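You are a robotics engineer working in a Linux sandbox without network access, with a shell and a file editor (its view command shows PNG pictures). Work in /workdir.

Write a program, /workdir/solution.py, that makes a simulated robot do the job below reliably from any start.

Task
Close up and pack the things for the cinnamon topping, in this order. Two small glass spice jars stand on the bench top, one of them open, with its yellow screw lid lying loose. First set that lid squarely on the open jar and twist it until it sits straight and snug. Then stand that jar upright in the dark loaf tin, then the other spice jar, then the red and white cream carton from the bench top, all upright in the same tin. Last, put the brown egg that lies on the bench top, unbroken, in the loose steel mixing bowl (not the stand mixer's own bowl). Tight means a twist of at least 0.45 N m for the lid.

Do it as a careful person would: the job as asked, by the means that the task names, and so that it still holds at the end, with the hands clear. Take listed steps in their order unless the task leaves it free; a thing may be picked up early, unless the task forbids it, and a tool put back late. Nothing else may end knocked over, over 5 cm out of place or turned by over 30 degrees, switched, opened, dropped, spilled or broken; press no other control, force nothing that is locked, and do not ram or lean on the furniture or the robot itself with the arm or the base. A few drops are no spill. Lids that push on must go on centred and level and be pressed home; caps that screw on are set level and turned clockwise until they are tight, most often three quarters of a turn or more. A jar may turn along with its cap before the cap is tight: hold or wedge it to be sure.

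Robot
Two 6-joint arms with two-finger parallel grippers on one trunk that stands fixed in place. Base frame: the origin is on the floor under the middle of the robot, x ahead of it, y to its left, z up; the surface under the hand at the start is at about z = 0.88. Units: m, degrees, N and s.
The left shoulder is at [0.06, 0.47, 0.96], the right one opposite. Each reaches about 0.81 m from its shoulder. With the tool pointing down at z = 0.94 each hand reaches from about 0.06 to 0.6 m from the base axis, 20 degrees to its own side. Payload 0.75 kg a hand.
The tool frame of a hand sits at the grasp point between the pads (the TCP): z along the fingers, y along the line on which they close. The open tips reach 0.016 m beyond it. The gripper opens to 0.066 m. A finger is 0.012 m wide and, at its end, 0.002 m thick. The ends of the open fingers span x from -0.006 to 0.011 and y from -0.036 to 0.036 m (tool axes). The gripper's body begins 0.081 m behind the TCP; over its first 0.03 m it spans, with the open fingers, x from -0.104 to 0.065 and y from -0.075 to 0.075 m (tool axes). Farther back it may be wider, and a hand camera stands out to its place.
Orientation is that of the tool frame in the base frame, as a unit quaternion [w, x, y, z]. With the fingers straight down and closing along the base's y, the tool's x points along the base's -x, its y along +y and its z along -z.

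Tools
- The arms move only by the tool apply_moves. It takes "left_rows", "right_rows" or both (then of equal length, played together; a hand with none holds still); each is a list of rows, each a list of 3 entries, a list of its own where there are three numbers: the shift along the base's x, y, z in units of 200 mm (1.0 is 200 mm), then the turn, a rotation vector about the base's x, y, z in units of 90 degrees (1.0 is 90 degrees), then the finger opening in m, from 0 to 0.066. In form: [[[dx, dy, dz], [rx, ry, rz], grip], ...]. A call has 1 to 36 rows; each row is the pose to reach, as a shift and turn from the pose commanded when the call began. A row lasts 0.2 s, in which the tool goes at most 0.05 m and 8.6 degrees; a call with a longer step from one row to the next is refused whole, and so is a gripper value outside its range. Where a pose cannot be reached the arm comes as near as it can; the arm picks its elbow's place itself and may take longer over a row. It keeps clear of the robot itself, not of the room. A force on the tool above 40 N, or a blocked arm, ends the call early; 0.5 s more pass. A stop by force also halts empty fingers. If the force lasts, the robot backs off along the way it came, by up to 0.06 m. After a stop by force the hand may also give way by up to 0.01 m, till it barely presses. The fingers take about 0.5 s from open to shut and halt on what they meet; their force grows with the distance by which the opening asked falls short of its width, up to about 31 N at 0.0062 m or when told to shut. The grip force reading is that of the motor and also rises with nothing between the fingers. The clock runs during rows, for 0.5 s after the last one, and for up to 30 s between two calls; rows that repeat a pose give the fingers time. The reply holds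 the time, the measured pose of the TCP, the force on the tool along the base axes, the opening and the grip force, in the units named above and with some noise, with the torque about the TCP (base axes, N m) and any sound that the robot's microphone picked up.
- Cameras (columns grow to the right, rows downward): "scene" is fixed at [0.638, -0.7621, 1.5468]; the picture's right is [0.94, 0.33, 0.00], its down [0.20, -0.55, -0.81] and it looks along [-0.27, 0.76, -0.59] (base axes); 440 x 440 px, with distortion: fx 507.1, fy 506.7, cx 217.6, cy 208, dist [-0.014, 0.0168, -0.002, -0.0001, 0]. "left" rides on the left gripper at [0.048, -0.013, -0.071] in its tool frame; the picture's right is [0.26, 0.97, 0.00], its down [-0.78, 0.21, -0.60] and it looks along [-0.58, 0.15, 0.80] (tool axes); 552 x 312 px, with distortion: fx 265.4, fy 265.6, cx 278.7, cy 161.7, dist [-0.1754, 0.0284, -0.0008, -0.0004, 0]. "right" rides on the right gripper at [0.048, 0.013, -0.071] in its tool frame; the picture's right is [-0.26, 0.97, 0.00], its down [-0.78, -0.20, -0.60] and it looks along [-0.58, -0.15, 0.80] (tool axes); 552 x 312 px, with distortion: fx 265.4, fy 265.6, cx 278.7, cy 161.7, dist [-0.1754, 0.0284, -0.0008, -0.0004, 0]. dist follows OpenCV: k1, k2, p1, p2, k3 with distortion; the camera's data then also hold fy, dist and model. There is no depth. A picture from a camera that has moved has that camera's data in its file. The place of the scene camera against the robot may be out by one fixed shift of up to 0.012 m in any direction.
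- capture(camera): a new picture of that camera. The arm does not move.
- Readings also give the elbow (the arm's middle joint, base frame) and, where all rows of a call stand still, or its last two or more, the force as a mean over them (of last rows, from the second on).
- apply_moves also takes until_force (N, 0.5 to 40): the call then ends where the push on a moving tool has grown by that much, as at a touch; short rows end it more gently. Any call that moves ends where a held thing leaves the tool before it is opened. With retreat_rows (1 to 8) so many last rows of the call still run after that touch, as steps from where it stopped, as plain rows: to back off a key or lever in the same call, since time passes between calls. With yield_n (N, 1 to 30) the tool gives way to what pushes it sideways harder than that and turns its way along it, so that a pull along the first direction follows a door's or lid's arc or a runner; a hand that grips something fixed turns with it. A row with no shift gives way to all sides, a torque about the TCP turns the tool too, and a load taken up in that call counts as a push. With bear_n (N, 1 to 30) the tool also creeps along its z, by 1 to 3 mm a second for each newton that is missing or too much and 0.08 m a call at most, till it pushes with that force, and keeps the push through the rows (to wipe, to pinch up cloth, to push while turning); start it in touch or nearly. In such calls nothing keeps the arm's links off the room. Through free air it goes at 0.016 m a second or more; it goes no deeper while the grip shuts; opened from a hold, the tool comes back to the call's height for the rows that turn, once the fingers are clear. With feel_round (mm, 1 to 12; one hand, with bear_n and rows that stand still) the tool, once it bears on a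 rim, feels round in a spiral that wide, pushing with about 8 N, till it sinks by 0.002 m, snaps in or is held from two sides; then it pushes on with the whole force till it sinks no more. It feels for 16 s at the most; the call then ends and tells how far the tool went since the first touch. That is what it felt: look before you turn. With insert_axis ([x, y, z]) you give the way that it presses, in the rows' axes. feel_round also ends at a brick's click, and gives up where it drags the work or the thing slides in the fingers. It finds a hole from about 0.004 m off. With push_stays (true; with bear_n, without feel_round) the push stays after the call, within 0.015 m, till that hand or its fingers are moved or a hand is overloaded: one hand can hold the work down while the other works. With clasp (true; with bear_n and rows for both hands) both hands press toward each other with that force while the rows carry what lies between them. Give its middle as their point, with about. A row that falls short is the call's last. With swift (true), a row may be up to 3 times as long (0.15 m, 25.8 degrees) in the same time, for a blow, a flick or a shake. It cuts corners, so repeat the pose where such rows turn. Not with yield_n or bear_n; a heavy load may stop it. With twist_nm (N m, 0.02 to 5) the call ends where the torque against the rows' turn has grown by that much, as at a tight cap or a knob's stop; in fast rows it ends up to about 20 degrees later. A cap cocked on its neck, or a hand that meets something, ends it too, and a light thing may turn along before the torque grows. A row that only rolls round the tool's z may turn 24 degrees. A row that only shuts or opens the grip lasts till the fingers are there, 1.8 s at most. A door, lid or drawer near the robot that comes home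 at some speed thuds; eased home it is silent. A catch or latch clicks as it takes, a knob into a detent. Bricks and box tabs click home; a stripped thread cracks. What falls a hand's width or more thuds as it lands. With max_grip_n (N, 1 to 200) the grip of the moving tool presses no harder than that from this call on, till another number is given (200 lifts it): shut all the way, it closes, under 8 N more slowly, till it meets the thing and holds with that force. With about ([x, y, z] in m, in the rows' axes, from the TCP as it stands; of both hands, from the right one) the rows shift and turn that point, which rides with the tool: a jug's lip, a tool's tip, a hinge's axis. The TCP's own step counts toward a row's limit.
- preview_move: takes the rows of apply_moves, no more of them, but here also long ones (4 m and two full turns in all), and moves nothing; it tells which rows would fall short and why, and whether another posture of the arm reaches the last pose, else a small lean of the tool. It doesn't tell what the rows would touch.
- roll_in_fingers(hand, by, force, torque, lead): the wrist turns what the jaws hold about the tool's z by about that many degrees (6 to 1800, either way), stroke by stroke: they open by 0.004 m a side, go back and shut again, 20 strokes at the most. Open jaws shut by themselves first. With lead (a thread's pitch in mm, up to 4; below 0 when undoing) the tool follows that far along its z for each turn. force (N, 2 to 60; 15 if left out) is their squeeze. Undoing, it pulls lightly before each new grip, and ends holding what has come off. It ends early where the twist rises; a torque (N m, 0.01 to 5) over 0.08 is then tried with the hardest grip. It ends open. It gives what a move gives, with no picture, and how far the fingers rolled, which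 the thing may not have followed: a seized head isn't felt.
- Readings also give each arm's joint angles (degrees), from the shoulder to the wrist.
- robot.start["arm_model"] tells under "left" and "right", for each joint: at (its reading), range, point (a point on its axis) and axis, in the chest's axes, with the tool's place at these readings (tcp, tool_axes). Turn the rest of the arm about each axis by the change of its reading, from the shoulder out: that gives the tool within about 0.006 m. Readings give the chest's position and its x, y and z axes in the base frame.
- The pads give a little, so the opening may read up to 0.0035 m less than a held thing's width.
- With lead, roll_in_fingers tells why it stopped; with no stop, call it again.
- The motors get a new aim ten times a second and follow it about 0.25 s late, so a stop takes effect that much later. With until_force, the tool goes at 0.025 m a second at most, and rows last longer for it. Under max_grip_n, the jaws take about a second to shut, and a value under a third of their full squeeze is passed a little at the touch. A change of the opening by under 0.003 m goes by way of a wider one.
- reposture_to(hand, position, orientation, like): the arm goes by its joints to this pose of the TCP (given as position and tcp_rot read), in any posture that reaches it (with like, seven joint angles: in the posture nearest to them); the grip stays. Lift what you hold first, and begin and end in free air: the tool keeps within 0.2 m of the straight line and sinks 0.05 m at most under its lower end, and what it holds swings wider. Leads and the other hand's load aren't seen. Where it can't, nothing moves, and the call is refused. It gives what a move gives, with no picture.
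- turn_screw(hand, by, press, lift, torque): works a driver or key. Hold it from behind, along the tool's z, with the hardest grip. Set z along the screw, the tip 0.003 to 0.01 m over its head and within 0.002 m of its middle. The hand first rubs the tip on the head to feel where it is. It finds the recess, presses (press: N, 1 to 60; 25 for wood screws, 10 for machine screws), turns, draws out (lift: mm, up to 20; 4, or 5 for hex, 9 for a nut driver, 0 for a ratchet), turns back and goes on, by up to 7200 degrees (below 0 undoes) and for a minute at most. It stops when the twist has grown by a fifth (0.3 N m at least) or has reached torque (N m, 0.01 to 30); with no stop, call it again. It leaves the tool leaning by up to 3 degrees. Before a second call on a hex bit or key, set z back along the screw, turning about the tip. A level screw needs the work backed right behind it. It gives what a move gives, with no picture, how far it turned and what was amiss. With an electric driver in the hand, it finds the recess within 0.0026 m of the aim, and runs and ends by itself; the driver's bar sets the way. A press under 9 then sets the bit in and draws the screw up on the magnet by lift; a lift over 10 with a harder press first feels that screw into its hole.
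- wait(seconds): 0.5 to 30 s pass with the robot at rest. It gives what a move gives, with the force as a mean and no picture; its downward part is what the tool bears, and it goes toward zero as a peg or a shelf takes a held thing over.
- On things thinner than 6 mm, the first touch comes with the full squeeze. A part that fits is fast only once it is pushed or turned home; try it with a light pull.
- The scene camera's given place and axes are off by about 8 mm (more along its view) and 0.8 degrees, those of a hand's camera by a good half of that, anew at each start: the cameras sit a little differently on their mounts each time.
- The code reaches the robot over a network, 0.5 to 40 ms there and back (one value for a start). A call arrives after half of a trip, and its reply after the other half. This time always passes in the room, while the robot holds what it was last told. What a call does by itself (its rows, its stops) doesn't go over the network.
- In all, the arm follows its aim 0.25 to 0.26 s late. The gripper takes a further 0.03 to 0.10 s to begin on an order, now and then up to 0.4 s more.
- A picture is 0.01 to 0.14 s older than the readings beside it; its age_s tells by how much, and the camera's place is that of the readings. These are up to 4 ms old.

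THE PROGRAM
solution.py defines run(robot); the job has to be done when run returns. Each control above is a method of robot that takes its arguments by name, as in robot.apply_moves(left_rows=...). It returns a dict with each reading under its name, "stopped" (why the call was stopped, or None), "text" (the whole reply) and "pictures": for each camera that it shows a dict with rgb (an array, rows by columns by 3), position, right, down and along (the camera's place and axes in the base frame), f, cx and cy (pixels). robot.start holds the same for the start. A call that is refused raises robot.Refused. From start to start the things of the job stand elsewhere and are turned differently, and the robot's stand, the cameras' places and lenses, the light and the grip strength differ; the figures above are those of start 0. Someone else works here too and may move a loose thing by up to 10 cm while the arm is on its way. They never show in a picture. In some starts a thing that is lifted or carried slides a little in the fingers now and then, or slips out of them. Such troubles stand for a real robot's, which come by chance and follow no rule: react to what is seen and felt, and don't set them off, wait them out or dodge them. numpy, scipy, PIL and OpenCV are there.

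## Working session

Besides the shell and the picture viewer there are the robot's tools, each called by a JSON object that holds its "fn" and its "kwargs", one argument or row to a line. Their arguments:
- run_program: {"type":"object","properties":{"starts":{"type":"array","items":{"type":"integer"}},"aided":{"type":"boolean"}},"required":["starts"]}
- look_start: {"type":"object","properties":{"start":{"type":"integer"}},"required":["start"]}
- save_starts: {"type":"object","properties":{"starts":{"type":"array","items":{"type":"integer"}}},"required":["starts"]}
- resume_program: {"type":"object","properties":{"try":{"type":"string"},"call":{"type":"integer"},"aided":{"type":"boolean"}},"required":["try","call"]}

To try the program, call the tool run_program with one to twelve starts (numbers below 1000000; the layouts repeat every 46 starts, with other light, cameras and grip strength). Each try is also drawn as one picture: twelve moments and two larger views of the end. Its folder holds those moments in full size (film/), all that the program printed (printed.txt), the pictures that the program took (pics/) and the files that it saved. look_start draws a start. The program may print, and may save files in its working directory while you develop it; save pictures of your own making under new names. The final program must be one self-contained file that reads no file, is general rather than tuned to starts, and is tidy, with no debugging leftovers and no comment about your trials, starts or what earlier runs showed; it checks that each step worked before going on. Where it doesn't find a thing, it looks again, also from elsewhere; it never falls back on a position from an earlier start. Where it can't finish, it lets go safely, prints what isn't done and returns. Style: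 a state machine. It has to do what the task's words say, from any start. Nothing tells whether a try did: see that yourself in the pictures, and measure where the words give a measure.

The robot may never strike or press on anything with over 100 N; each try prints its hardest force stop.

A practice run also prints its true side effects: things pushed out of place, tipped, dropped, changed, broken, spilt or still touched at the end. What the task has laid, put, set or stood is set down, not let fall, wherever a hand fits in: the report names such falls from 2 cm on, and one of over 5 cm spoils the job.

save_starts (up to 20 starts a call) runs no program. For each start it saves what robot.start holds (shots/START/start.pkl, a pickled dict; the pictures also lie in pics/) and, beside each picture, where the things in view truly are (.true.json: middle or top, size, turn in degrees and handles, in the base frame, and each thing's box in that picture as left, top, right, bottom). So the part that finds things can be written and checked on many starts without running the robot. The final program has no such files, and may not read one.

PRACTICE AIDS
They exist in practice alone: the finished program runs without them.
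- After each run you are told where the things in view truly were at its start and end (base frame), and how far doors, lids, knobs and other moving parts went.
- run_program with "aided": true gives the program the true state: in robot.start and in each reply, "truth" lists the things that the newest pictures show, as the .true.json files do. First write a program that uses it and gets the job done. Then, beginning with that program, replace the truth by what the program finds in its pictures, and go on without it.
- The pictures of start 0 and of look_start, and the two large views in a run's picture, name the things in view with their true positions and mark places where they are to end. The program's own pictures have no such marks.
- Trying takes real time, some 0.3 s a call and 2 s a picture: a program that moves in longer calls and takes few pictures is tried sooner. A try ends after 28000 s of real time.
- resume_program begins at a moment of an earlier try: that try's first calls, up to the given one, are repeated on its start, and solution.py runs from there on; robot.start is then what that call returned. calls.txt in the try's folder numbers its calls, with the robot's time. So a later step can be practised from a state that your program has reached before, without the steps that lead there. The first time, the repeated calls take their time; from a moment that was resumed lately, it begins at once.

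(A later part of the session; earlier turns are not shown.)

```bash
cd /workdir && cat src/p6_plan.py
```

```text
# ---------------------------------------------------------------------------------------------
# Room for the hand
# ---------------------------------------------------------------------------------------------

def finger_spheres(opening):
    """The fingers as rows of (x, y, z, radius) in the tool frame."""
    spheres = []
    for z in (0.013, 0.004, -0.006, -0.018, -0.032, -0.048, -0.068):
        radius, low, high = (np.interp(-z, [-0.016, 0.045, 0.085], values) for values in
                             ([0.002, 0.010, 0.016], [-0.006, -0.019, -0.030], [0.008, 0.026, 0.026]))
        spheres += [(x, side * (opening / 2 + radius), z, radius)
                    for x in (low + radius, high - radius) for side in (-1, 1)]
    return np.array(spheres)


BODY_SPHERES = np.array([(x, y, -0.095, 0.015) for x in (-0.011, 0.011) for y in np.linspace(-0.061, 0.061, 6)]
                        + [(x, y, -0.104, 0.015) for x in (-0.04, -0.066, -0.092) for y in (-0.012, 0.012)]
                        + [(0.052, y, -0.075, 0.016) for y in (-0.012, 0.012)]
                        + [(0.04, 0.0, -0.105, 0.026), (-0.09, 0.0, -0.135, 0.032)]
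                        + [(0.0, 0.0, z, 0.042) for z in (-0.135, -0.175, -0.215)])


def gripper_spheres(opening):
    return np.concatenate([finger_spheres(opening), BODY_SPHERES])


def carried(poses, spheres):
    """The centres of the spheres at each of the poses."""
    return spheres[:, :3] @ np.swapaxes(poses[..., :3, :3], -1, -2) + poses[..., None, :3, 3]


def arm_body(arm, angles):
    """The spheres of the open hand and of the forearm, in the base frame."""
    tool, _, points = arm.chain(angles)
    spheres = gripper_spheres(OPEN)
    return np.r_[np.c_[carried(tool, spheres), spheres[:, 3]], np.c_[np.linspace(points[2], points[4], 7), [0.04] * 7]]


def penalty(gap, wanted):
    return np.where(gap < 0.002, np.inf, 10 * ramp(gap, wanted, 0.0) ** 3)


def strain(arm, tools):
    """The cost of holding the tool at each of the poses, and the joint angles there. Near full stretch the
    joints' friction alone reads as a force that stops the arm."""
    angles, spare = arm.postures(tools)
    leeway, bend = np.degrees(arm.leeway(angles)), np.degrees(angles[..., 4])
    cost = (3 * ramp(spare, 0.11, 0.005) ** 2 + 24 * ramp(spare, 0.028, 0.008) ** 2
            + 2 * ramp(leeway, 15, 0) ** 2 + 2 * ramp(bend, 28, 10) ** 2
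            + 0.2 * (angles[..., 3] / 1.6) ** 2 + 0.2 * (angles[..., 5] / 1.6) ** 2)
    return np.where((spare > 0.008) & (leeway > 2) & (bend > 10), cost, np.inf), angles


class Room:
    """What is known of the bench and of the things on it."""

    LEDGE = 0.045

    def __init__(self):
        self.things, self.bench, self.edge = {}, BENCH, 0.25

    def others(self, *names):
        return [thing for name, thing in self.things.items() if name not in names]

    def supposing(self, name, pose):
        """The room as it would be with a thing at another pose."""
        room = copy.copy(self)
        room.things = {**self.things, name: Thing(self.things[name].shape, pose)}
        return room

    def within(self, name):
        """The names of a thing and of what is in it."""
        vessel = self.things[name]
        return [name] + [other for other, thing in self.things.items() if other != name and vessel.holds(thing)]

    def shift(self, name, shift):
        """Move a thing along the bench, with what is in it."""
        for moved in self.within(name):
            self.things[moved] = Thing(self.things[moved].shape, shifted(self.things[moved].pose, shift * [1, 1, 0]))

    def seat(self):
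        """The pose of a lid that sits loose on the open jar."""
        return self.things["open jar"].pose @ make_pose(SEAT * UP)

    def lid_on_jar(self):
        return norm(difference(self.seat(), self.things["lid"].pose)[0]) < 0.02

    def resting(self, name):
        """A thing at the height at which it rests on the bench, in a vessel or on the jar."""
        thing = self.things[name]
        level = FLOOR * any(other.holds(thing) for other in self.others(name))
        if name == "lid" and self.lid_on_jar():
            level = SEAT
        return Thing(thing.shape, shifted(thing.pose, (self.bench + level - thing.foot()) * UP), thing.score)

    def above_bench(self, points):
        """How far points are from the bench, and from the robot's ledge that lies before and below it."""
        height = points[..., 2] - self.bench
        beside = np.hypot(np.maximum(self.edge - points[..., 0], 0.0), np.maximum(height, 0.0))
        return np.minimum(np.where(beside > 0, beside, height), height + self.LEDGE)

    def gaps(self, poses, spheres, skip=(), bench=True):
        """For each obstacle, how near the spheres come to it at each of the poses."""
        centres = carried(poses, spheres)
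        distances = [thing.distance(centres) for thing in self.others(*skip)]
        distances.append(self.above_bench(centres) if bench else np.ones(centres.shape[:-1]))
        return np.array([(distance - spheres[:, 3]).min(-1) for distance in distances])

    def crowding(self, pose_sets, spheres, skip=(), bench=True, wanted=0.02):
        """The cost of nearness to obstacles, for each series of poses that runs through the sets."""
        return penalty(np.min([self.gaps(poses, spheres, skip, bench) for poses in pose_sets], 0), wanted).sum(0)

    def exposure(self, tools):
        """The cost of taking the hand's body low over the bench, or far back, where other gear stands."""
        centres = carried(tools, BODY_SPHERES)
        low = (centres[..., 2] - BODY_SPHERES[:, 3]).min(-1) - self.bench
        back = (centres[..., 0] + BODY_SPHERES[:, 3]).max(-1) - np.maximum(self.edge + 0.26, tools[..., 0, 3] + 0.04)
        return 2 * ramp(low, 0.05, 0.02) + 3 * ramp(back, 0.0, 0.08)


# ---------------------------------------------------------------------------------------------
# Planning grasps and ways
# ---------------------------------------------------------------------------------------------

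class Grip:
    """The ways to hold a thing, each a tool pose in its frame with a cost, and the fingers' settings."""

    def __init__(self, options, width, widths, force=200.0, stand_off=0.075):
        self.poses, self.costs = (np.array(column) for column in zip(*options))
        self.width, self.widths, self.force, self.stand_off = width, widths, force, stand_off
        self.before, self.after = min(width + 0.022, OPEN), min(width + 0.014, OPEN)

    def fits(self, width):
        return self.widths[0] <= width <= self.widths[1]


def side_grasps(heights, headings, leans):
    return [(make_pose(height * UP, tool_axes(heading, lean, roll)), 25 * (height - heights[0]) + (lean / 50) ** 2)
            for height in heights for heading in headings for lean in leans for roll in (0, 180)
            if lean or not roll]


def lying_jar_grasps():
    """From above, also off the jar's middle, so that a finger rolls it away from what it lies against."""
    return [(make_pose([-0.003, side, height], tool_axes(0, lean, roll)), 4 + 80 * abs(height - 0.05) + 400 * abs(side))
            for height in (0.025, 0.04, 0.055, 0.07, 0.09) for side in (-0.015, -0.008, 0.0, 0.008, 0.015)
            for lean in (75, 90, 105) for roll in (0, 180)]


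def lid_grasps():
    return [(backed(make_pose(0.013 * UP, tool_axes(heading, lean)), 0.009), 0.8 * lean)
            for heading in AROUND for lean in (0, 20, 35)]


def egg_grasps():
    return [(make_pose([-0.003, 0.0, 0.0255 - 0.00005 * lean], tool_axes(side + skew, lean, roll)),
             (skew / 22) ** 2 + (lean / 25) ** 2)
            for side in (0, 180) for skew in range(-60, 61, 10) for lean in (0, 12, 24, 36, 48) for roll in (0, 180)]


def rim_grasps():
    return [(make_pose(0.089 * toward(place) + 0.088 * UP,
                       tool_axes(place + 180, slope, roll) @ turn([0.0, np.radians(lean), 0.0])),
             ((slope - 14) / 10) ** 2 + (lean / 35) ** 2)
            for place in AROUND for slope in (14, 20, 26) for roll in (-90, 90) for lean in range(-45, 46, 15)]


AROUND, LEANS = range(0, 360, 15), range(0, 91, 15)
FLOOR, SEAT = 0.004, 0.089
HOLD_HEIGHT, HOLD_BACK, LID_HOLD = 0.042, 0.06, 0.017
TIN_SLOTS = {"open jar": -0.072, "other jar": -0.006, "carton": 0.066}
JAR_GRIP = Grip(side_grasps((0.055, 0.068), AROUND, LEANS[:5]) + lying_jar_grasps(), 0.041, (0.026, 0.046))
GRIPS = {OPEN_JAR: JAR_GRIP, LIDDED_JAR: JAR_GRIP, JAR: JAR_GRIP,
         LID: Grip(lid_grasps(), 0.0375, (0.03, 0.042), stand_off=0.06),
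         CARTON: Grip(side_grasps((0.078, 0.092, 0.105), range(0, 360, 90), LEANS), 0.054, (0.046, 0.062),
                      stand_off=0.1),
         EGG: Grip(egg_grasps(), 0.043, (0.032, 0.058), force=10.0, stand_off=0.07),
         BOWL: Grip(rim_grasps(), 0.008, (0.0, 0.02), force=12.0, stand_off=0.05)}


class Transfer:
    """A hand, its grasp in the thing's frame, the pose that the thing is to get, and the tool's way there."""

    def __init__(self, cost, hand, grasp, goal=None, way=None):
        self.cost, self.hand, self.grasp, self.goal, self.way = cost, hand, grasp, goal, way


def at_level(pose, level):
    return shifted(pose, (level - pose[2, 3]) * UP)


def pick_costs(room, hand, name):
    """The cost of each way for the hand to pick the thing."""
    thing = room.things[name]
    grip = GRIPS[thing.shape]
    tools = thing.pose @ grip.poses
    costs = grip.costs + strain(hand.arm, tools)[0] + 0.3 * strain(hand.arm, backed(tools, grip.stand_off))[0]
    costs[tools[:, 2, 2] > -0.45] = np.inf
    near = np.isfinite(costs)
    way_in = [backed(tools[near], share * grip.stand_off) for share in (0.0, 0.3, 0.6, 1.0)]
    own_gap = (thing.distance(carried(way_in[0], BODY_SPHERES)) - BODY_SPHERES[:, 3]).min(-1)
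    costs[near] += (room.crowding(way_in, gripper_spheres(grip.before), [name]) + penalty(own_gap, 0.02)
                    + room.exposure(way_in[0]))
    return costs


def place_costs(room, hand, name, tools):
    """The cost of letting go at each of the poses, many of which may be alike, and the joint angles there.
    The room has the thing at one of its goals."""
    _, first, inverse = np.unique(np.round(tools, 4).reshape(len(tools), 16) + 0.0, True, True, axis=0)
    tools = tools[first]
    costs, angles = strain(hand.arm, tools)
    costs += 0.5 * strain(hand.arm, shifted(tools, (0.086 if name in room.within("tin") else 0.02) * UP))[0]
    near = np.isfinite(costs)
    way_out = [shifted(tools[near], rise * UP) for rise in (0.0, 0.025)]
    spheres = gripper_spheres(GRIPS[room.things[name].shape].after)
    skip = [name, "open jar"] if name == "lid" and room.lid_on_jar() else [name]
    costs[near] += room.crowding(way_out, spheres, skip) + room.exposure(way_out[0])
    return costs[inverse.ravel()], angles[inverse.ravel()]


def loaded_spheres(shape, grasp):
    """The gripper and the thing that it holds."""
    load = np.c_[apply(np.linalg.inv(grasp), shape.skin[:, :3]), shape.skin[:, 3]]
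    return np.concatenate([gripper_spheres(GRIPS[shape].width), load])


def carrying_way(room, hand, name, grasp, start, end, angles):
    """The lowest way, straight or round a corner, from over the start to over the end; None if there is none."""
    shape = room.things[name].shape
    spheres = loaded_spheres(shape, grasp)
    middle = make_pose(end[:3, 3], turn(difference(end, start)[1] / 2) @ start[:3, :3])
    corners = [[]] + [[shifted(middle, (start - end)[:3, 3] * axis)] for axis in np.eye(3)[:2]]
    for rise in (0.0,) if shape.hollow else (0.016, 0.034, 0.06, 0.086, 0.1, 0.12, 0.155, 0.19):
        level = max(start[2, 3], end[2, 3] + rise, start[2, 3] + rise - (room.things[name].foot() - room.bench))
        for corner in corners:
            way = [at_level(pose, level) for pose in (start, *corner, end)]
            across = np.array([pose for leg in zip(way, way[1:]) for pose in between(*leg, 0.015, 8.0)])
            if room.gaps(across, spheres, room.within(name), not shape.hollow).min() > 0.011:
                return way if hand.joint_path([*way, end], start=angles) is not None else None
    return None


def plan_transfer(room, hands, name, goals, goal_costs, grasp=None):
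    """The cheapest way to get the thing to one of the goals, by any grasp or by the one it is held in."""
    thing, afterward, plans = room.things[name], room.supposing(name, goals[0]), []
    for hand in hands:
        grasps = GRIPS[thing.shape].poses if grasp is None else grasp[None]
        picks = pick_costs(room, hand, name) if grasp is None else np.zeros(1)
        used, aimed = np.nonzero(np.isfinite(picks[:, None] + goal_costs))
        if not len(used):
            continue
        starts, ends = thing.pose @ grasps[used], goals[aimed] @ grasps[used]
        before, (places, after) = hand.arm.postures(starts)[0], place_costs(afterward, hand, name, ends)
        costs = (picks[used] + goal_costs[aimed] + places + 0.4 * (after - before)[:, 5] ** 2
                 + 8 * norm(ends[:, :3, 3] - starts[:, :3, 3]))
        tries = collections.Counter()
        for k in np.argsort(costs)[:np.isfinite(costs).sum()][:2000]:
            place = tuple(goals[aimed[k], :3, 3])
            if tries[place] < 8:
                way = carrying_way(room, hand, name, grasps[used[k]], starts[k], ends[k], before[k])
                tries[place] += 8 if way else 1
                if way:
                    stretch = ramp(hand.arm.postures(way[0])[1], 0.02, Arm.SLACK)
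                    cost = costs[k] + 40 * (way[-1][2, 3] - ends[k, 2, 3]) + 5 * stretch
                    plans.append(Transfer(cost, hand, grasps[used[k]], goals[aimed[k]], way))
    return min(plans, key=lambda plan: plan.cost, default=None)


def standing_goals(room, name, places, costs, yaw=0.0, count=4, skip=()):
    """Upright poses of the thing, turned in every way, at the cheapest of the places where it has room."""
    skin = room.things[name].shape.skin
    goals = make_pose(np.asarray(places)[:, None], np.array([yawed(yaw + step) for step in AROUND]))
    costs = np.asarray(costs)[:, None] + room.crowding([goals], skin[skin[:, 2] > 0.012], [name, *skip], False)
    best = np.argsort(costs.min(1))[:count]
    return goals[best].reshape(-1, 4, 4), costs[best].ravel()


def tin_goals(room, name):
    """Places in the tin. They are filled from the end that lies to the right and far from the robot."""
    tin = room.things["tin"].pose
    along = tin[:3, 0] * np.sign(tin[:3, 0] @ [-0.5, 1.0, 0.0])
    steps = np.arange(-0.078, 0.079, 0.006)
    costs = np.minimum(np.abs(steps - TIN_SLOTS[name]), 0.04) * 150
    return standing_goals(room, name, tin[:3, 3] + steps[:, None] * along + FLOOR * UP, costs, bearing(along))


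def hold_options(room, holder, places):
    """For each place of the open jar, the cheapest level grasp from off the bench's edge, and its cost."""
    axes = np.array([tool_axes(heading, 90) for heading in range(-50, -9, 5)])
    tools = make_pose(places[:, None] + HOLD_HEIGHT * UP, axes)
    way_in = [backed(tools, distance) for distance in (0.0, 0.03, HOLD_BACK)]
    costs = (strain(holder.arm, tools.reshape(-1, 4, 4))[0].reshape(len(places), -1)
             + room.crowding(way_in, gripper_spheres(OPEN), ["open jar", "lid"]))
    return tools[np.arange(len(places)), costs.argmin(1)], costs.min(1)


def capping_costs(room, holder, turner, places):
    """How well the jar can be held and its lid be turned at each of the places."""
    spare = turner.arm.postures(make_pose(places + 0.125 * UP, tool_axes(0, 0)))[1]
    return (hold_options(room, holder, places)[1] + np.where(spare > 0.01, 8 * ramp(spare, 0.1, 0.01) ** 2, np.inf)
            + 6 * ramp(places[:, 0] - room.edge, 0.04, 0.02))


def capping_goals(room, holder, turner):
    places = np.array([[room.edge + depth, y, room.bench]
                       for depth in (0.036, 0.044) for y in np.arange(-0.3, 0.05, 0.015)])
    costs = capping_costs(room, holder, turner, places)
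    if "lid" in room.things:
        costs += 6 * ramp(norm(places - room.things["lid"].pose[:3, 3]), 0.11, 0.05) ** 2
    return standing_goals(room, "open jar", places, costs, count=6)


def bench_goals(room, hands, name, near):
    """Free places on the front of the bench, near a point; all of them once the thing is in the hand. What
    cannot be stood there is laid down with its top toward a shoulder, since it can then be set upright."""
    thing = room.things[name]
    places = np.array([[room.edge + depth, y, room.bench]
                       for depth in (0.05, 0.08, 0.11) for y in np.arange(-0.39, 0.4, 0.03)])
    away, held = 10 * norm((places - near)[:, :2]), name in [hand.load for hand in hands]
    goals, costs = standing_goals(room, name, places, away, count=len(places) if held else 6)
    for hand, rest in itertools.product(hands, [] if thing.upright() else thing.shape.rests()[1:]):
        ways = [hand.arm.shoulder - place for place in places]
        lying = np.array([make_pose(place, yawed(bearing(way))) @ rest for place, way in zip(places, ways)])
        extra = (25 + away + 50 * np.maximum(norm(ways) - 0.4, 0.0) + 10 * (places[:, 0] < room.edge + 0.06)
                 + room.crowding([lying], thing.shape.skin, [name], False, 0.06))
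        best = np.argsort(extra)[:4]
        goals, costs = np.r_[goals, lying[best]], np.r_[costs, extra[best]]
    return goals, costs


def bowl_goals(room, places, costs):
    """The bowl slid to those of the places where it has room."""
    bowl = room.things["bowl"]
    goals = make_pose(places, bowl.pose[:3, :3])
    return goals, costs + room.crowding([goals], bowl.shape.skin, room.within("bowl"), False)


def bowl_near_goals(room, hand):
    """Places for the bowl where the hand reaches its bottom, and beside which it can still pick the egg."""
    place = room.things["bowl"].pose[:3, 3]
    places = np.array([place + step * toward(bearing(hand.arm.shoulder - place) + side)
                       for step in np.arange(0.015, 0.18, 0.015) for side in (-40, -20, 0, 20, 40)])
    too_far = np.maximum(norm((places - hand.arm.shoulder)[:, :2]) - 0.625, 0.0)
    goals, costs = bowl_goals(room, places, 400 * too_far + 40 * norm(places - place))
    best = np.argsort(costs)[:20]
    egg_costs = [pick_costs(room.supposing("bowl", goal), hand, "egg").min() for goal in goals[best]]
    return goals[best], costs[best] + egg_costs


def plan_egg_release(room, hand, egg_in_tool, bowl):
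    """The cheapest tool pose at which the egg is at the bottom of the bowl, or nearly: (pose, drop, cost)."""
    heading = bearing(bowl.pose[:3, 3] - hand.arm.shoulder)
    axes = np.array([tool_axes(heading + side, lean, roll) for side in (-15, 0, 15) for lean in range(0, 49, 3)
                     for roll in (-165, -150, -20, 0, 20, 150, 165)])
    spots = np.array([(nearer, drop) for nearer in (0.0, 0.008, 0.016) for drop in (0.0, 0.005, 0.01, 0.015, 0.03)])
    middles = bowl.pose[:3, 3] - spots[:, :1] * toward(heading) + (FLOOR + 0.0215 + spots[:, 1:]) * UP
    tools = make_pose(middles[:, None] - axes @ egg_in_tool, axes).reshape(-1, 4, 4)
    drops = np.repeat(spots[:, 1], len(axes))
    costs, angles = strain(hand.arm, tools)
    costs += 400 * drops + 0.15 * np.abs(angles[:, 5] - hand.angles()[5])
    near, spheres = np.isfinite(costs), gripper_spheres(GRIPS[EGG].after)
    costs[near] += penalty((bowl.distance(carried(tools[near], spheres)) - spheres[:, 3]).min(-1), 0.012)
    best = costs.argmin()
    return tools[best], drops[best], costs[best]


def viewpoints(room, hand, target):
    """Up to three poses, from different sides, at which the hand's camera has a target in plain view."""
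    poses, heading = [], bearing(target - hand.arm.shoulder)
    for side in (-45, 0, 45):
        tools = np.array([make_pose(at_level(make_pose(target), room.bench + 0.33)[:3, 3]
                                    - 0.3 * np.tan(np.radians(lean + 21)) * toward(heading + side),
                                    tool_axes(heading + side, lean)) @ make_pose(-hand.arm.mount[:3, 3])
                          for lean in (-10, 0, 10, 20, 30)])
        costs = strain(hand.arm, tools)[0] + np.arange(5) * 0.5 + np.where(tools[:, 0, 3] < 0.17, np.inf, 0.0)
        if np.isfinite(costs.min()):
            poses.append(tools[costs.argmin()])
    return poses


def lookout(hand, target):
    """A pose, out of the way on the hand's own side, at which its camera faces a target."""
    side = np.sign(hand.arm.shoulder[1])
    place = np.array([0.27, side * 0.38, 1.17])
    heading = bearing(target - [0.12, side * 0.42, 0.0])
    lean = np.degrees(np.arctan2((target - place) @ toward(heading) + 0.07, place[2] + 0.05 - target[2])) - 21
    return make_pose(place, tool_axes(heading, np.clip(lean, 0.0, 45.0)))


def plan_swing(room, hand, goal, spheres, other_hand, skip=()):
    """A path of joint angles to a pose: the arm rises from its shoulder, swings across and sinks again."""
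    def lifted(angles, height):
        while angles[1] > hand.arm.limits[1, 0] + 0.05:
            if (carried(hand.arm.forward(angles), spheres)[:, 2] - spheres[:, 3]).min() > room.bench + height:
                break
            angles = angles + 0.02 * RISE
        return angles

    def leg(one, other):
        return np.linspace(one, other, int(np.abs((other - one) * [2, 2, 2, 1, 1, 1]).max() / 0.12) + 2)

    start, (end, spare) = hand.angles(), hand.arm.postures(goal)
    if spare < Arm.SLACK or hand.arm.leeway(end) < 0:
        return None
    other_body = arm_body(other_hand.arm, other_hand.angles())
    for height in (0.15, 0.2, 0.25):
        across = leg(lifted(start, height), lifted(end, height))
        path = np.concatenate([leg(start, across[0]), across[1:], leg(across[-1], end)[1:]])
        gaps = room.gaps(np.array([hand.arm.forward(angles) for angles in across]), spheres, skip)
        bodies = np.array([arm_body(hand.arm, angles) for angles in path])
        apart = (norm(bodies[:, :, None, :3] - other_body[:, :3]) - bodies[:, :, 3:] - other_body[:, 3]).min((1, 2))
        if gaps.min() > 0.02 and gaps[-1].min() > 0.07 and apart.min() > min(0.02, apart[0] - 0.002):
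            return path
    return None
```

```bash
cd /workdir && cat src/p8_job.py
```

```text
# ---------------------------------------------------------------------------------------------
# The job as a state machine: each state returns the next one
# ---------------------------------------------------------------------------------------------

Errand = collections.namedtuple("Errand", "name goals destination")


class Job(Scout):
    PATIENCE = 20
    # Torque readings, which hold about 0.08 N m of the wrist's own friction, and degrees of turn.
    SNUG, ENOUGH, TIGHT, FIRM = 0.4, 0.53, 0.58, 0.68
    LEAST_TURN, MOST_TURN = 100, 800

    def __init__(self, robot):
        super().__init__(robot)
        self.refusal = robot.Refused
        self.holder, self.turner = self.hands
        self.overview, self.surveyed, self.bowl_home = [], False, None
        self.turned, self.tight = None, False
        self.hand, self.errand, self.transfer = self.turner, None, None
        self.attempts = collections.Counter()

    def run(self):
        state = self.survey
        while state:
            try:
                state = state()
            except (Setback, self.refusal) as trouble:
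                print(f"Setback in {state.__name__}: {trouble}")
                self.attempts["recovery"] += 1
                state = self.recover if self.attempts["recovery"] <= self.PATIENCE else self.give_up
        print("Not done: " + "; ".join(self.steps_left()) if self.steps_left() else "The job is done.")

    def is_in(self, name, vessel):
        return name in self.things and vessel in self.things and self.things[vessel].holds(self.things[name])

    def packed(self, name):
        return self.is_in(name, "tin") and self.things[name].upright()

    def steps_left(self):
        return ([] if self.tight else ["screw the lid on tight"]) + [
            f"stand the {name} in the tin" for name in TIN_SLOTS if not self.packed(name)
        ] + ([] if self.is_in("egg", "bowl") else ["put the egg in the bowl"]) + [
            f"find the {name}" for name in sorted(self.lost)]

    # ----- States: looking and deciding -----

    def survey(self):
        """Calibrate the arms, then find the bench and everything on it."""
        views = self.overview = self.overview + self.tour()
        if calibrate([hand.arm for hand in self.hands], views) < 150:
            raise Setback("too little is seen to calibrate the arms")
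        self.things.clear()
        for name in SHAPES:
            self.find(name, views, nearby=False)
        missing = [name for name in SHAPES if name not in self.things]
        if missing:
            raise Setback("not seen: " + ", ".join(missing))
        self.room.bench = np.median([thing.foot() for thing in self.things.values()])
        self.things.update({name: self.room.resting(name) for name in self.things})
        self.room.edge, self.surveyed = Plan(views, self.room.bench).front_edge(), True
        return self.choose

    def review(self):
        """Stand back and see how things stand after a step."""
        views = [self.look(self.hand)]
        for hand in sorted(self.hands, key=lambda hand: -hand.pose()[2, 3]):
            self.park(hand, self.things[self.errand.name].middle())
        views += [self.look(hand) for hand in self.hands]
        showing = self.in_view(self.errand.name, views)
        if showing:
            self.sight(self.errand.name, showing)
        self.track(views, self.errand.name)
        return self.choose

    def seek(self):
        """Look all over the bench for what is lost, checking first that nothing stands in a false place."""
        self.attempts.update("seek " + name for name in self.lost)
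        views = self.tour()
        self.track(views)
        for name in sorted(self.lost):
            self.find(name, views, nearby=False)
        return self.choose

    def choose(self):
        """Take up the first step that is still open."""
        if any(self.attempts["seek " + name] < 2 for name in self.lost):
            return self.seek
        if not self.tight:
            return self.choose_capping()
        for name in TIN_SLOTS:
            if not self.packed(name):
                return self.begin(Errand(name, lambda: tin_goals(self.room, name), "tin"))
        if not self.is_in("egg", "bowl"):
            return self.choose_egg()
        if self.bowl_home is not None and norm(self.things["bowl"].pose[:3, 3] - self.bowl_home) > 0.04:
            return self.begin(Errand("bowl", self.bowl_back_goals, None))
        return None

    def choose_capping(self):
        """From when the lid is seen on the neck, it and the jar count as one thing."""
        jar = self.things["open jar"]
        if self.turned is not None and "lid" in self.things and self.room.lid_on_jar():
            jar.shape = LIDDED_JAR
            del self.things["lid"]
        if not jar.upright() or capping_costs(self.room, self.holder, self.turner, jar.pose[None, :3, 3])[0] > 14:
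            return self.begin(Errand("open jar", lambda: capping_goals(self.room, self.holder, self.turner), None))
        return self.begin(Errand("lid", self.neck_goals, "open jar")) if "lid" in self.things else self.hold_jar

    def choose_egg(self):
        """A bowl that is too far off, or in the egg's way, is slid nearer first and slid back afterward."""
        room, hand, bowl = self.room, self.turner, self.things["bowl"]
        in_reach = plan_egg_release(room, hand, 0.006 * UP, bowl)[2] < 8
        if (in_reach and np.isfinite(pick_costs(room, hand, "egg").min())) or self.attempts["bowl"] > 3:
            return self.begin(Errand("egg", None, "bowl"))
        near_goals = bowl_near_goals(room, hand)
        if near_goals[1].min() > 25 and not self.attempts["egg"]:
            return self.begin(self.aside("egg"))
        if self.bowl_home is None:
            self.bowl_home = bowl.pose[:3, 3].copy()
        return self.begin(Errand("bowl", lambda: near_goals, None))

    def begin(self, errand):
        """Plan how to pick a thing so that it can be brought to its goal, or else to a better place to pick it from."""
        self.errand = errand
        self.attempts[errand.name] += 1
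        if self.attempts[errand.name] > 8 or self.lost & {errand.name, errand.destination}:
            return self.give_up
        if errand.goals:
            self.transfer = plan_transfer(self.room, self.hands, errand.name, *errand.goals())
        else:
            costs = pick_costs(self.room, self.turner, errand.name)
            self.transfer = Transfer(costs.min(), self.turner, GRIPS[EGG].poses[costs.argmin()])
        too_costly = 15 if errand.name == "lid" and self.attempts["lid"] < 3 else np.inf
        if not self.transfer or self.transfer.cost >= too_costly:
            self.errand = self.aside(errand.name)
            self.transfer = plan_transfer(self.room, self.hands, errand.name, *self.errand.goals())
        if not self.transfer:
            raise Setback(f"there is no way to move the {errand.name}")
        self.hand, self.attempts["carry"] = self.transfer.hand, 0
        return self.find_neck if self.errand.destination == "open jar" else self.pick

    def aside(self, name):
        """To put a thing on the bench, a step toward the side from which it is best handled."""
        place, side = self.things[name].middle(), 0.2 if name in ("other jar", "carton") else -0.2
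        place[1] += np.clip(side - place[1], -0.05, 0.05)
        return Errand(name, lambda: bench_goals(self.room, self.hands, name, place), None)

    def neck_goals(self):
        return standing_goals(self.room, "lid", [self.room.seat()[:3, 3]], [0.0], skip=["open jar"])

    def bowl_back_goals(self):
        way_out = unit(self.things["bowl"].pose[:3, 3] - self.bowl_home)
        left_over = np.array([0.0, 0.01, 0.02, 0.03])
        return bowl_goals(self.room, self.bowl_home + left_over[:, None] * way_out, 100 * left_over)

    # ----- States: moving a thing -----

    def close_on(self, hand, name, tool, grip, stand_off):
        """Go in along the fingers to a grasp and shut them."""
        hand.settle(backed(tool, stand_off), 0.003)
        if not hand.approach(tool, tool[:3, 2], 0.0015):
            hand.move(backed(tool, stand_off))
            raise Setback(f"the fingers met something on the way to the {name}")
        hand.set_grip(0.0, max_grip_n=grip.force)
        thing, tool = self.things[name], hand.pose()
        if not grip.fits(hand.width()):
            hand.set_grip(grip.before)
            hand.move(backed(tool, stand_off))
            raise Setback(f"the fingers missed the {name}")
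        if not thing.shape.hollow:
            thing.pose = shifted(thing.pose, tool[:3, 1] * ((tool[:3, 3] - thing.middle()) @ tool[:3, 1]))
        hand.load, hand.grasp = name, np.linalg.inv(thing.pose) @ tool

    def find_neck(self):
        """Measure the jar from where its lid is to be put on, as the lid will hide the neck then."""
        hand, planned = self.hand, self.things["open jar"].middle()
        hand.grip = GRIPS[LID].before
        self.swing(hand, shifted(self.transfer.goal @ self.transfer.grasp, 0.025 * UP))
        as_planned = self.spot(hand, "open jar") and norm(self.things["open jar"].middle() - planned) < 0.012
        return self.pick if as_planned else self.choose

    def pick(self):
        hand, name, grasp = self.hand, self.errand.name, self.transfer.grasp
        grip, planned = GRIPS[self.things[name].shape], self.things[name].middle()
        hand.grip = grip.before
        self.park(self.other(hand), self.things[self.errand.destination or name].middle())
        self.swing(hand, backed(self.things[name].pose @ grasp, grip.stand_off))
        if not self.spot(hand, name) or norm(self.things[name].middle() - planned) > 0.012:
            return self.choose
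        self.close_on(hand, name, self.things[name].pose @ grasp, grip, grip.stand_off)
        if name == "bowl":
            return self.slide
        hand.aloft = True
        hand.move(self.transfer.way[0] if self.transfer.way else shifted(hand.pose(), 0.015 * UP), step=0.015)
        return self.carry if self.errand.goals else self.carry_egg

    def check_load(self):
        hand = self.hand
        if not GRIPS[self.things[hand.load].shape].fits(hand.width()):
            raise Setback(f"the {hand.load} has left the fingers")
        own, destination = self.look(hand), self.errand.destination
        if self.track_load(hand, own) > 0.015 and self.attempts[hand.load] < 5:
            self.put_down(hand)
            raise Setback(f"the {hand.load} has slid in the fingers")
        over = destination and norm((self.things[destination].middle() - hand.pose()[:3, 3])[:2]) < 0.1
        jar = self.things["open jar"]
        self.track([own, self.look(self.other(hand))], destination if over else None)
        if destination in self.lost or (destination == "open jar" and self.things["open jar"] is not jar):
            raise Setback(f"the {destination} is not where it was")

    def carry(self):
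        """Bring the held thing over its goal, which is planned anew from each look."""
        hand = self.hand
        for _ in range(5):
            self.check_load()
            self.transfer = plan_transfer(self.room, [hand], hand.load, *self.errand.goals(), hand.grasp)
            if not self.transfer:
                raise Setback(f"there is no way to bring the {hand.load} to its place")
            shift, rotation = difference(self.transfer.way[-1], hand.pose())
            if norm(shift) < 0.015 and norm(rotation) < 0.3:
                return self.set_down
            hand.move(*self.transfer.way, step=0.02)
        raise Setback(f"the {hand.load} does not stay over its place")

    def press(self, end):
        """Go on down to about this pose with the held thing. Returns whether it is borne there."""
        hand = self.hand
        for depth in np.arange(0.003, 0.02, 0.005):
            level = hand.pose()[2, 3]
            hand.move(shifted(end, -depth * UP), step=0.006, free=False)
            if hand.pose()[2, 3] > max(level - 0.003, end[2, 3] - depth + 0.004):
                return True
        return False

    def lower(self, end):
        return self.hand.approach(shifted(end, 0.018 * UP), -UP, 0.002) and self.press(end)

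    def seat_lid(self, end):
        """Lower the lid on the neck; where it lands on the rim, it is lifted and tried a little to the side."""
        hand = self.hand
        for aside in [0.0, *ring(0.0016, 0.0, 4)]:
            goal = shifted(end, aside)
            if not hand.approach(shifted(goal, 0.018 * UP), -UP, 0.001):
                return False
            hand.move(shifted(goal, 0.003 * UP), step=0.005, free=False)
            if hand.pose()[2, 3] < end[2, 3] + 0.008:
                return self.press(goal) and hand.pose()[2, 3] < end[2, 3] + 0.005
        return False

    def let_go(self, hand):
        """Take the load off the arm and open the fingers just clear of the thing."""
        hand.relax()
        hand.aloft = False
        if hand.load:
            self.things[hand.load].pose, hand.load = hand.pose() @ np.linalg.inv(hand.grasp), None
        hand.set_grip(np.clip(hand.width() + 0.014, hand.grip, OPEN), max_grip_n=200.0)

    def withdraw(self, hand):
        """Take the open fingers off the thing: upward as far as the arm reaches, or back if they lie level."""
        tool = hand.pose()
        goals = [shifted(tool, 0.075 * UP), backed(shifted(tool, 0.045 * UP), 0.035), backed(tool, HOLD_BACK)]
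        for goal in goals if tool[2, 2] < -0.3 else goals[::-1]:
            if hand.joint_path([goal]) is not None:
                hand.move(goal, step=0.015)
                break

    def set_down(self):
        hand, name, above = self.hand, self.errand.name, self.transfer.way[-1]
        capping, end = self.errand.destination == "open jar", self.transfer.goal @ hand.grasp
        hand.settle(above, 0.003)
        if not (self.seat_lid(end) if capping else self.lower(end)):
            hand.move(above)
            raise Setback(f"the {name} does not come to rest in its place")
        self.let_go(hand)
        self.things[name].pose = self.transfer.goal
        if capping:
            self.turned = 0.0
        self.withdraw(hand)
        return self.review

    def slide(self):
        """Slide the bowl along the bench by its rim."""
        hand = self.hand
        end = at_level(self.transfer.goal @ hand.grasp, hand.pose()[2, 3])
        hand.move(end, step=0.008)
        self.room.shift("bowl", difference(self.transfer.goal, self.things["bowl"].pose)[0])
        self.let_go(hand)
        self.things["bowl"].pose = self.transfer.goal
        hand.move(backed(hand.pose(), 0.05), step=0.015)
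        return self.review

    def carry_egg(self):
        """Bring the egg over the bowl, look again, and put it on the bottom."""
        hand = self.hand
        for _ in range(2):
            self.check_load()
            egg_in_tool = apply(np.linalg.inv(hand.grasp), EGG.middle)
            end, drop, cost = plan_egg_release(self.room, hand, egg_in_tool, self.things["bowl"])
            if np.isinf(cost):
                raise Setback("the bowl is out of reach")
            self.swing(hand, hand.arm.forward(hand.arm.postures(end)[0] + 0.2 * RISE))
        above, level = hand.pose()[2, 3], end[2, 3]
        hand.dip(level + 0.015)
        if hand.pose()[2, 3] > level + 0.028:
            hand.dip(above)
            raise Setback("the hand met the bowl")
        hand.dip(level - 0.004 - drop, free=False)
        self.let_go(hand)
        self.things["egg"].pose = make_pose(self.things["bowl"].pose[:3, 3] + FLOOR * UP)
        hand.dip(above)
        return self.review

    # ----- States: screwing the lid on -----

    def hold_jar(self):
        """Grip the jar from the side, so that it cannot turn with its lid."""
        hand = self.hand = self.holder
        self.errand = Errand("open jar", None, None)
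        self.attempts["hold"] += 1
        if self.attempts["hold"] > 6:
            return self.give_up
        hand.grip, jar = OPEN, self.things["open jar"].pose
        tool = hold_options(self.room, hand, jar[None, :3, 3])[0][0]
        self.swing(hand, backed(tool, HOLD_BACK))
        if not self.spot(hand, "open jar"):
            return self.choose
        tool = shifted(tool, difference(self.things["open jar"].pose, jar)[0])
        self.close_on(hand, "open jar", tool, JAR_GRIP, HOLD_BACK)
        hand.relax()
        return self.tighten

    def torque(self):
        return self.readings[self.turner.name + "_wrist_torque"][2]

    def spin(self, degrees, step, **options):
        """Turn the last joint of the turning hand; clockwise from above is positive."""
        hand, angles = self.turner, np.linspace(0.0, np.radians(degrees), int(abs(degrees) / step) + 1)[1:]
        return hand.play([hand.aim + [0.0, 0.0, 0.0, 0.0, 0.0, angle] for angle in angles], **options)

    def twist(self):
        """Turn the gripped lid as far as the wrist goes. Returns whether it came to sit snug."""
        while self.turner.read_angles()[5] < np.radians(110):
            before = self.turner.read_angles()[5]
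            stopped = self.spin(45, 3, twist_nm=self.SNUG)
            self.turned += np.degrees(self.turner.read_angles()[5] - before)
            if "torque" in (stopped or "") or self.torque() > self.SNUG:
                return True
            if stopped:
                raise Setback(f"the twist was stopped: {stopped}")
        return False

    def firm_up(self):
        """Turn on in small steps until the lid is firm or the jar turns along. Returns the highest torque."""
        peak = 0.0
        for _ in range(10):
            self.spin(2.5, 2.5)
            peak = max(peak, self.torque())
            if peak > self.FIRM:
                break
        return peak

    def grip_lid(self):
        """Grip the lid from above, with the wrist wound back, and press it lightly on the neck."""
        hand, grip = self.turner, GRIPS[LID]
        hand.grip = grip.before
        axes = np.array([tool_axes(heading, 0) for heading in AROUND])
        tools = make_pose(self.room.seat()[:3, 3] + LID_HOLD * UP, axes)
        first = np.abs(hand.arm.postures(tools)[0][:, 5] + np.radians(145)).argmin()
        self.swing(hand, backed(tools[first], 0.04))
        if not self.sight("open jar", [self.look(hand)]):
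            raise Setback("the lid is not seen on the jar")
        self.close_on(hand, "open jar", make_pose(self.room.seat()[:3, 3] + LID_HOLD * UP, axes[first]), grip, 0.04)
        hand.move(shifted(hand.pose(), -0.008 * UP), free=False)

    def tighten(self):
        """One stroke on the lid. A lid that binds at once is cocked; one that never binds is off the thread."""
        self.grip_lid()
        snug = self.twist()
        if snug and self.turned < self.LEAST_TURN:
            self.spin(-self.turned, 3)
        elif snug:
            self.attempts["firm up"] += 1
            self.tight = self.firm_up() > (self.TIGHT if self.attempts["firm up"] < 3 else self.ENOUGH)
        jar, self.turner.load = self.things["open jar"], None
        jar.pose[:2, 3], jar.shape = self.turner.pose()[:2, 3], JAR if self.tight else LIDDED_JAR
        self.holder.grasp = np.linalg.inv(jar.pose) @ self.holder.pose()
        self.let_go(self.turner)
        self.withdraw(self.turner)
        if self.tight:
            return self.release_jar
        if self.attempts["firm up"] > 4:
            return self.give_up
        if self.turned < self.LEAST_TURN or (self.turned > self.MOST_TURN and not snug):
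            self.turned = None
            raise Setback("the lid does not run on its thread")
        return self.tighten

    def release_jar(self):
        """Leave the jar standing well on the bench."""
        hand, jar = self.holder, self.things["open jar"]
        self.park(self.turner)
        inward = np.array([self.room.edge + 0.036 - jar.pose[0, 3], 0.0, 0.0])
        free = self.room.gaps(shifted(jar.pose, inward), JAR.skin, ["open jar"], False).min() > 0.01
        if inward[0] > 0.005 and free and hand.joint_path([shifted(hand.pose(), inward)]) is not None:
            hand.move(shifted(hand.pose(), inward), step=0.005)
        hand.grip = OPEN
        self.let_go(hand)
        self.withdraw(hand)
        return self.review

    # ----- States: after a setback -----

    def carrying(self, hand):
        return hand.aloft and GRIPS[self.things[hand.load].shape].fits(hand.width())

    def put_down(self, hand):
        """Lower what the hand carries until something bears it."""
        while self.carrying(hand):
            level = hand.pose()[2, 3]
            hand.move(shifted(hand.pose(), -0.015 * UP), step=0.006, free=False)
            hand.aloft = hand.pose()[2, 3] < level - 0.004

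    def get_clear(self, hand):
        name = hand.load
        if not hand.grip:
            self.let_go(hand)
        if name:
            self.things[name] = self.room.resting(name)
        if hand.pose()[2, 3] < self.room.bench + 0.2:
            self.withdraw(hand)

    def recover(self):
        """Go on with a thing that is still held, or put it aside; else get clear and look again."""
        if not self.surveyed:
            return self.survey if self.tours < 3 else self.give_up
        if self.carrying(self.hand):
            self.attempts["carry"] += 1
            if self.attempts["carry"] > 2 or self.hand.load == "lid" or self.errand.destination in self.lost:
                self.errand = self.aside(self.hand.load)
            if self.attempts["carry"] < 6:
                return self.carry if self.errand.goals else self.carry_egg
            self.put_down(self.hand)
        for hand in (self.turner, self.holder):
            self.get_clear(hand)
        if self.things["open jar"].shape is LIDDED_JAR:
            self.things["open jar"].shape, self.things["lid"] = OPEN_JAR, Thing(LID, self.room.seat())
        return self.review

    def give_up(self):
        """Put down what is held and take the hands away."""
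        for hand in (self.turner, self.holder):
            for step in (self.put_down, self.get_clear, self.park):
                with contextlib.suppress(Setback, self.refusal):
                    step(hand)


def run(robot):
    Job(robot).run()
```

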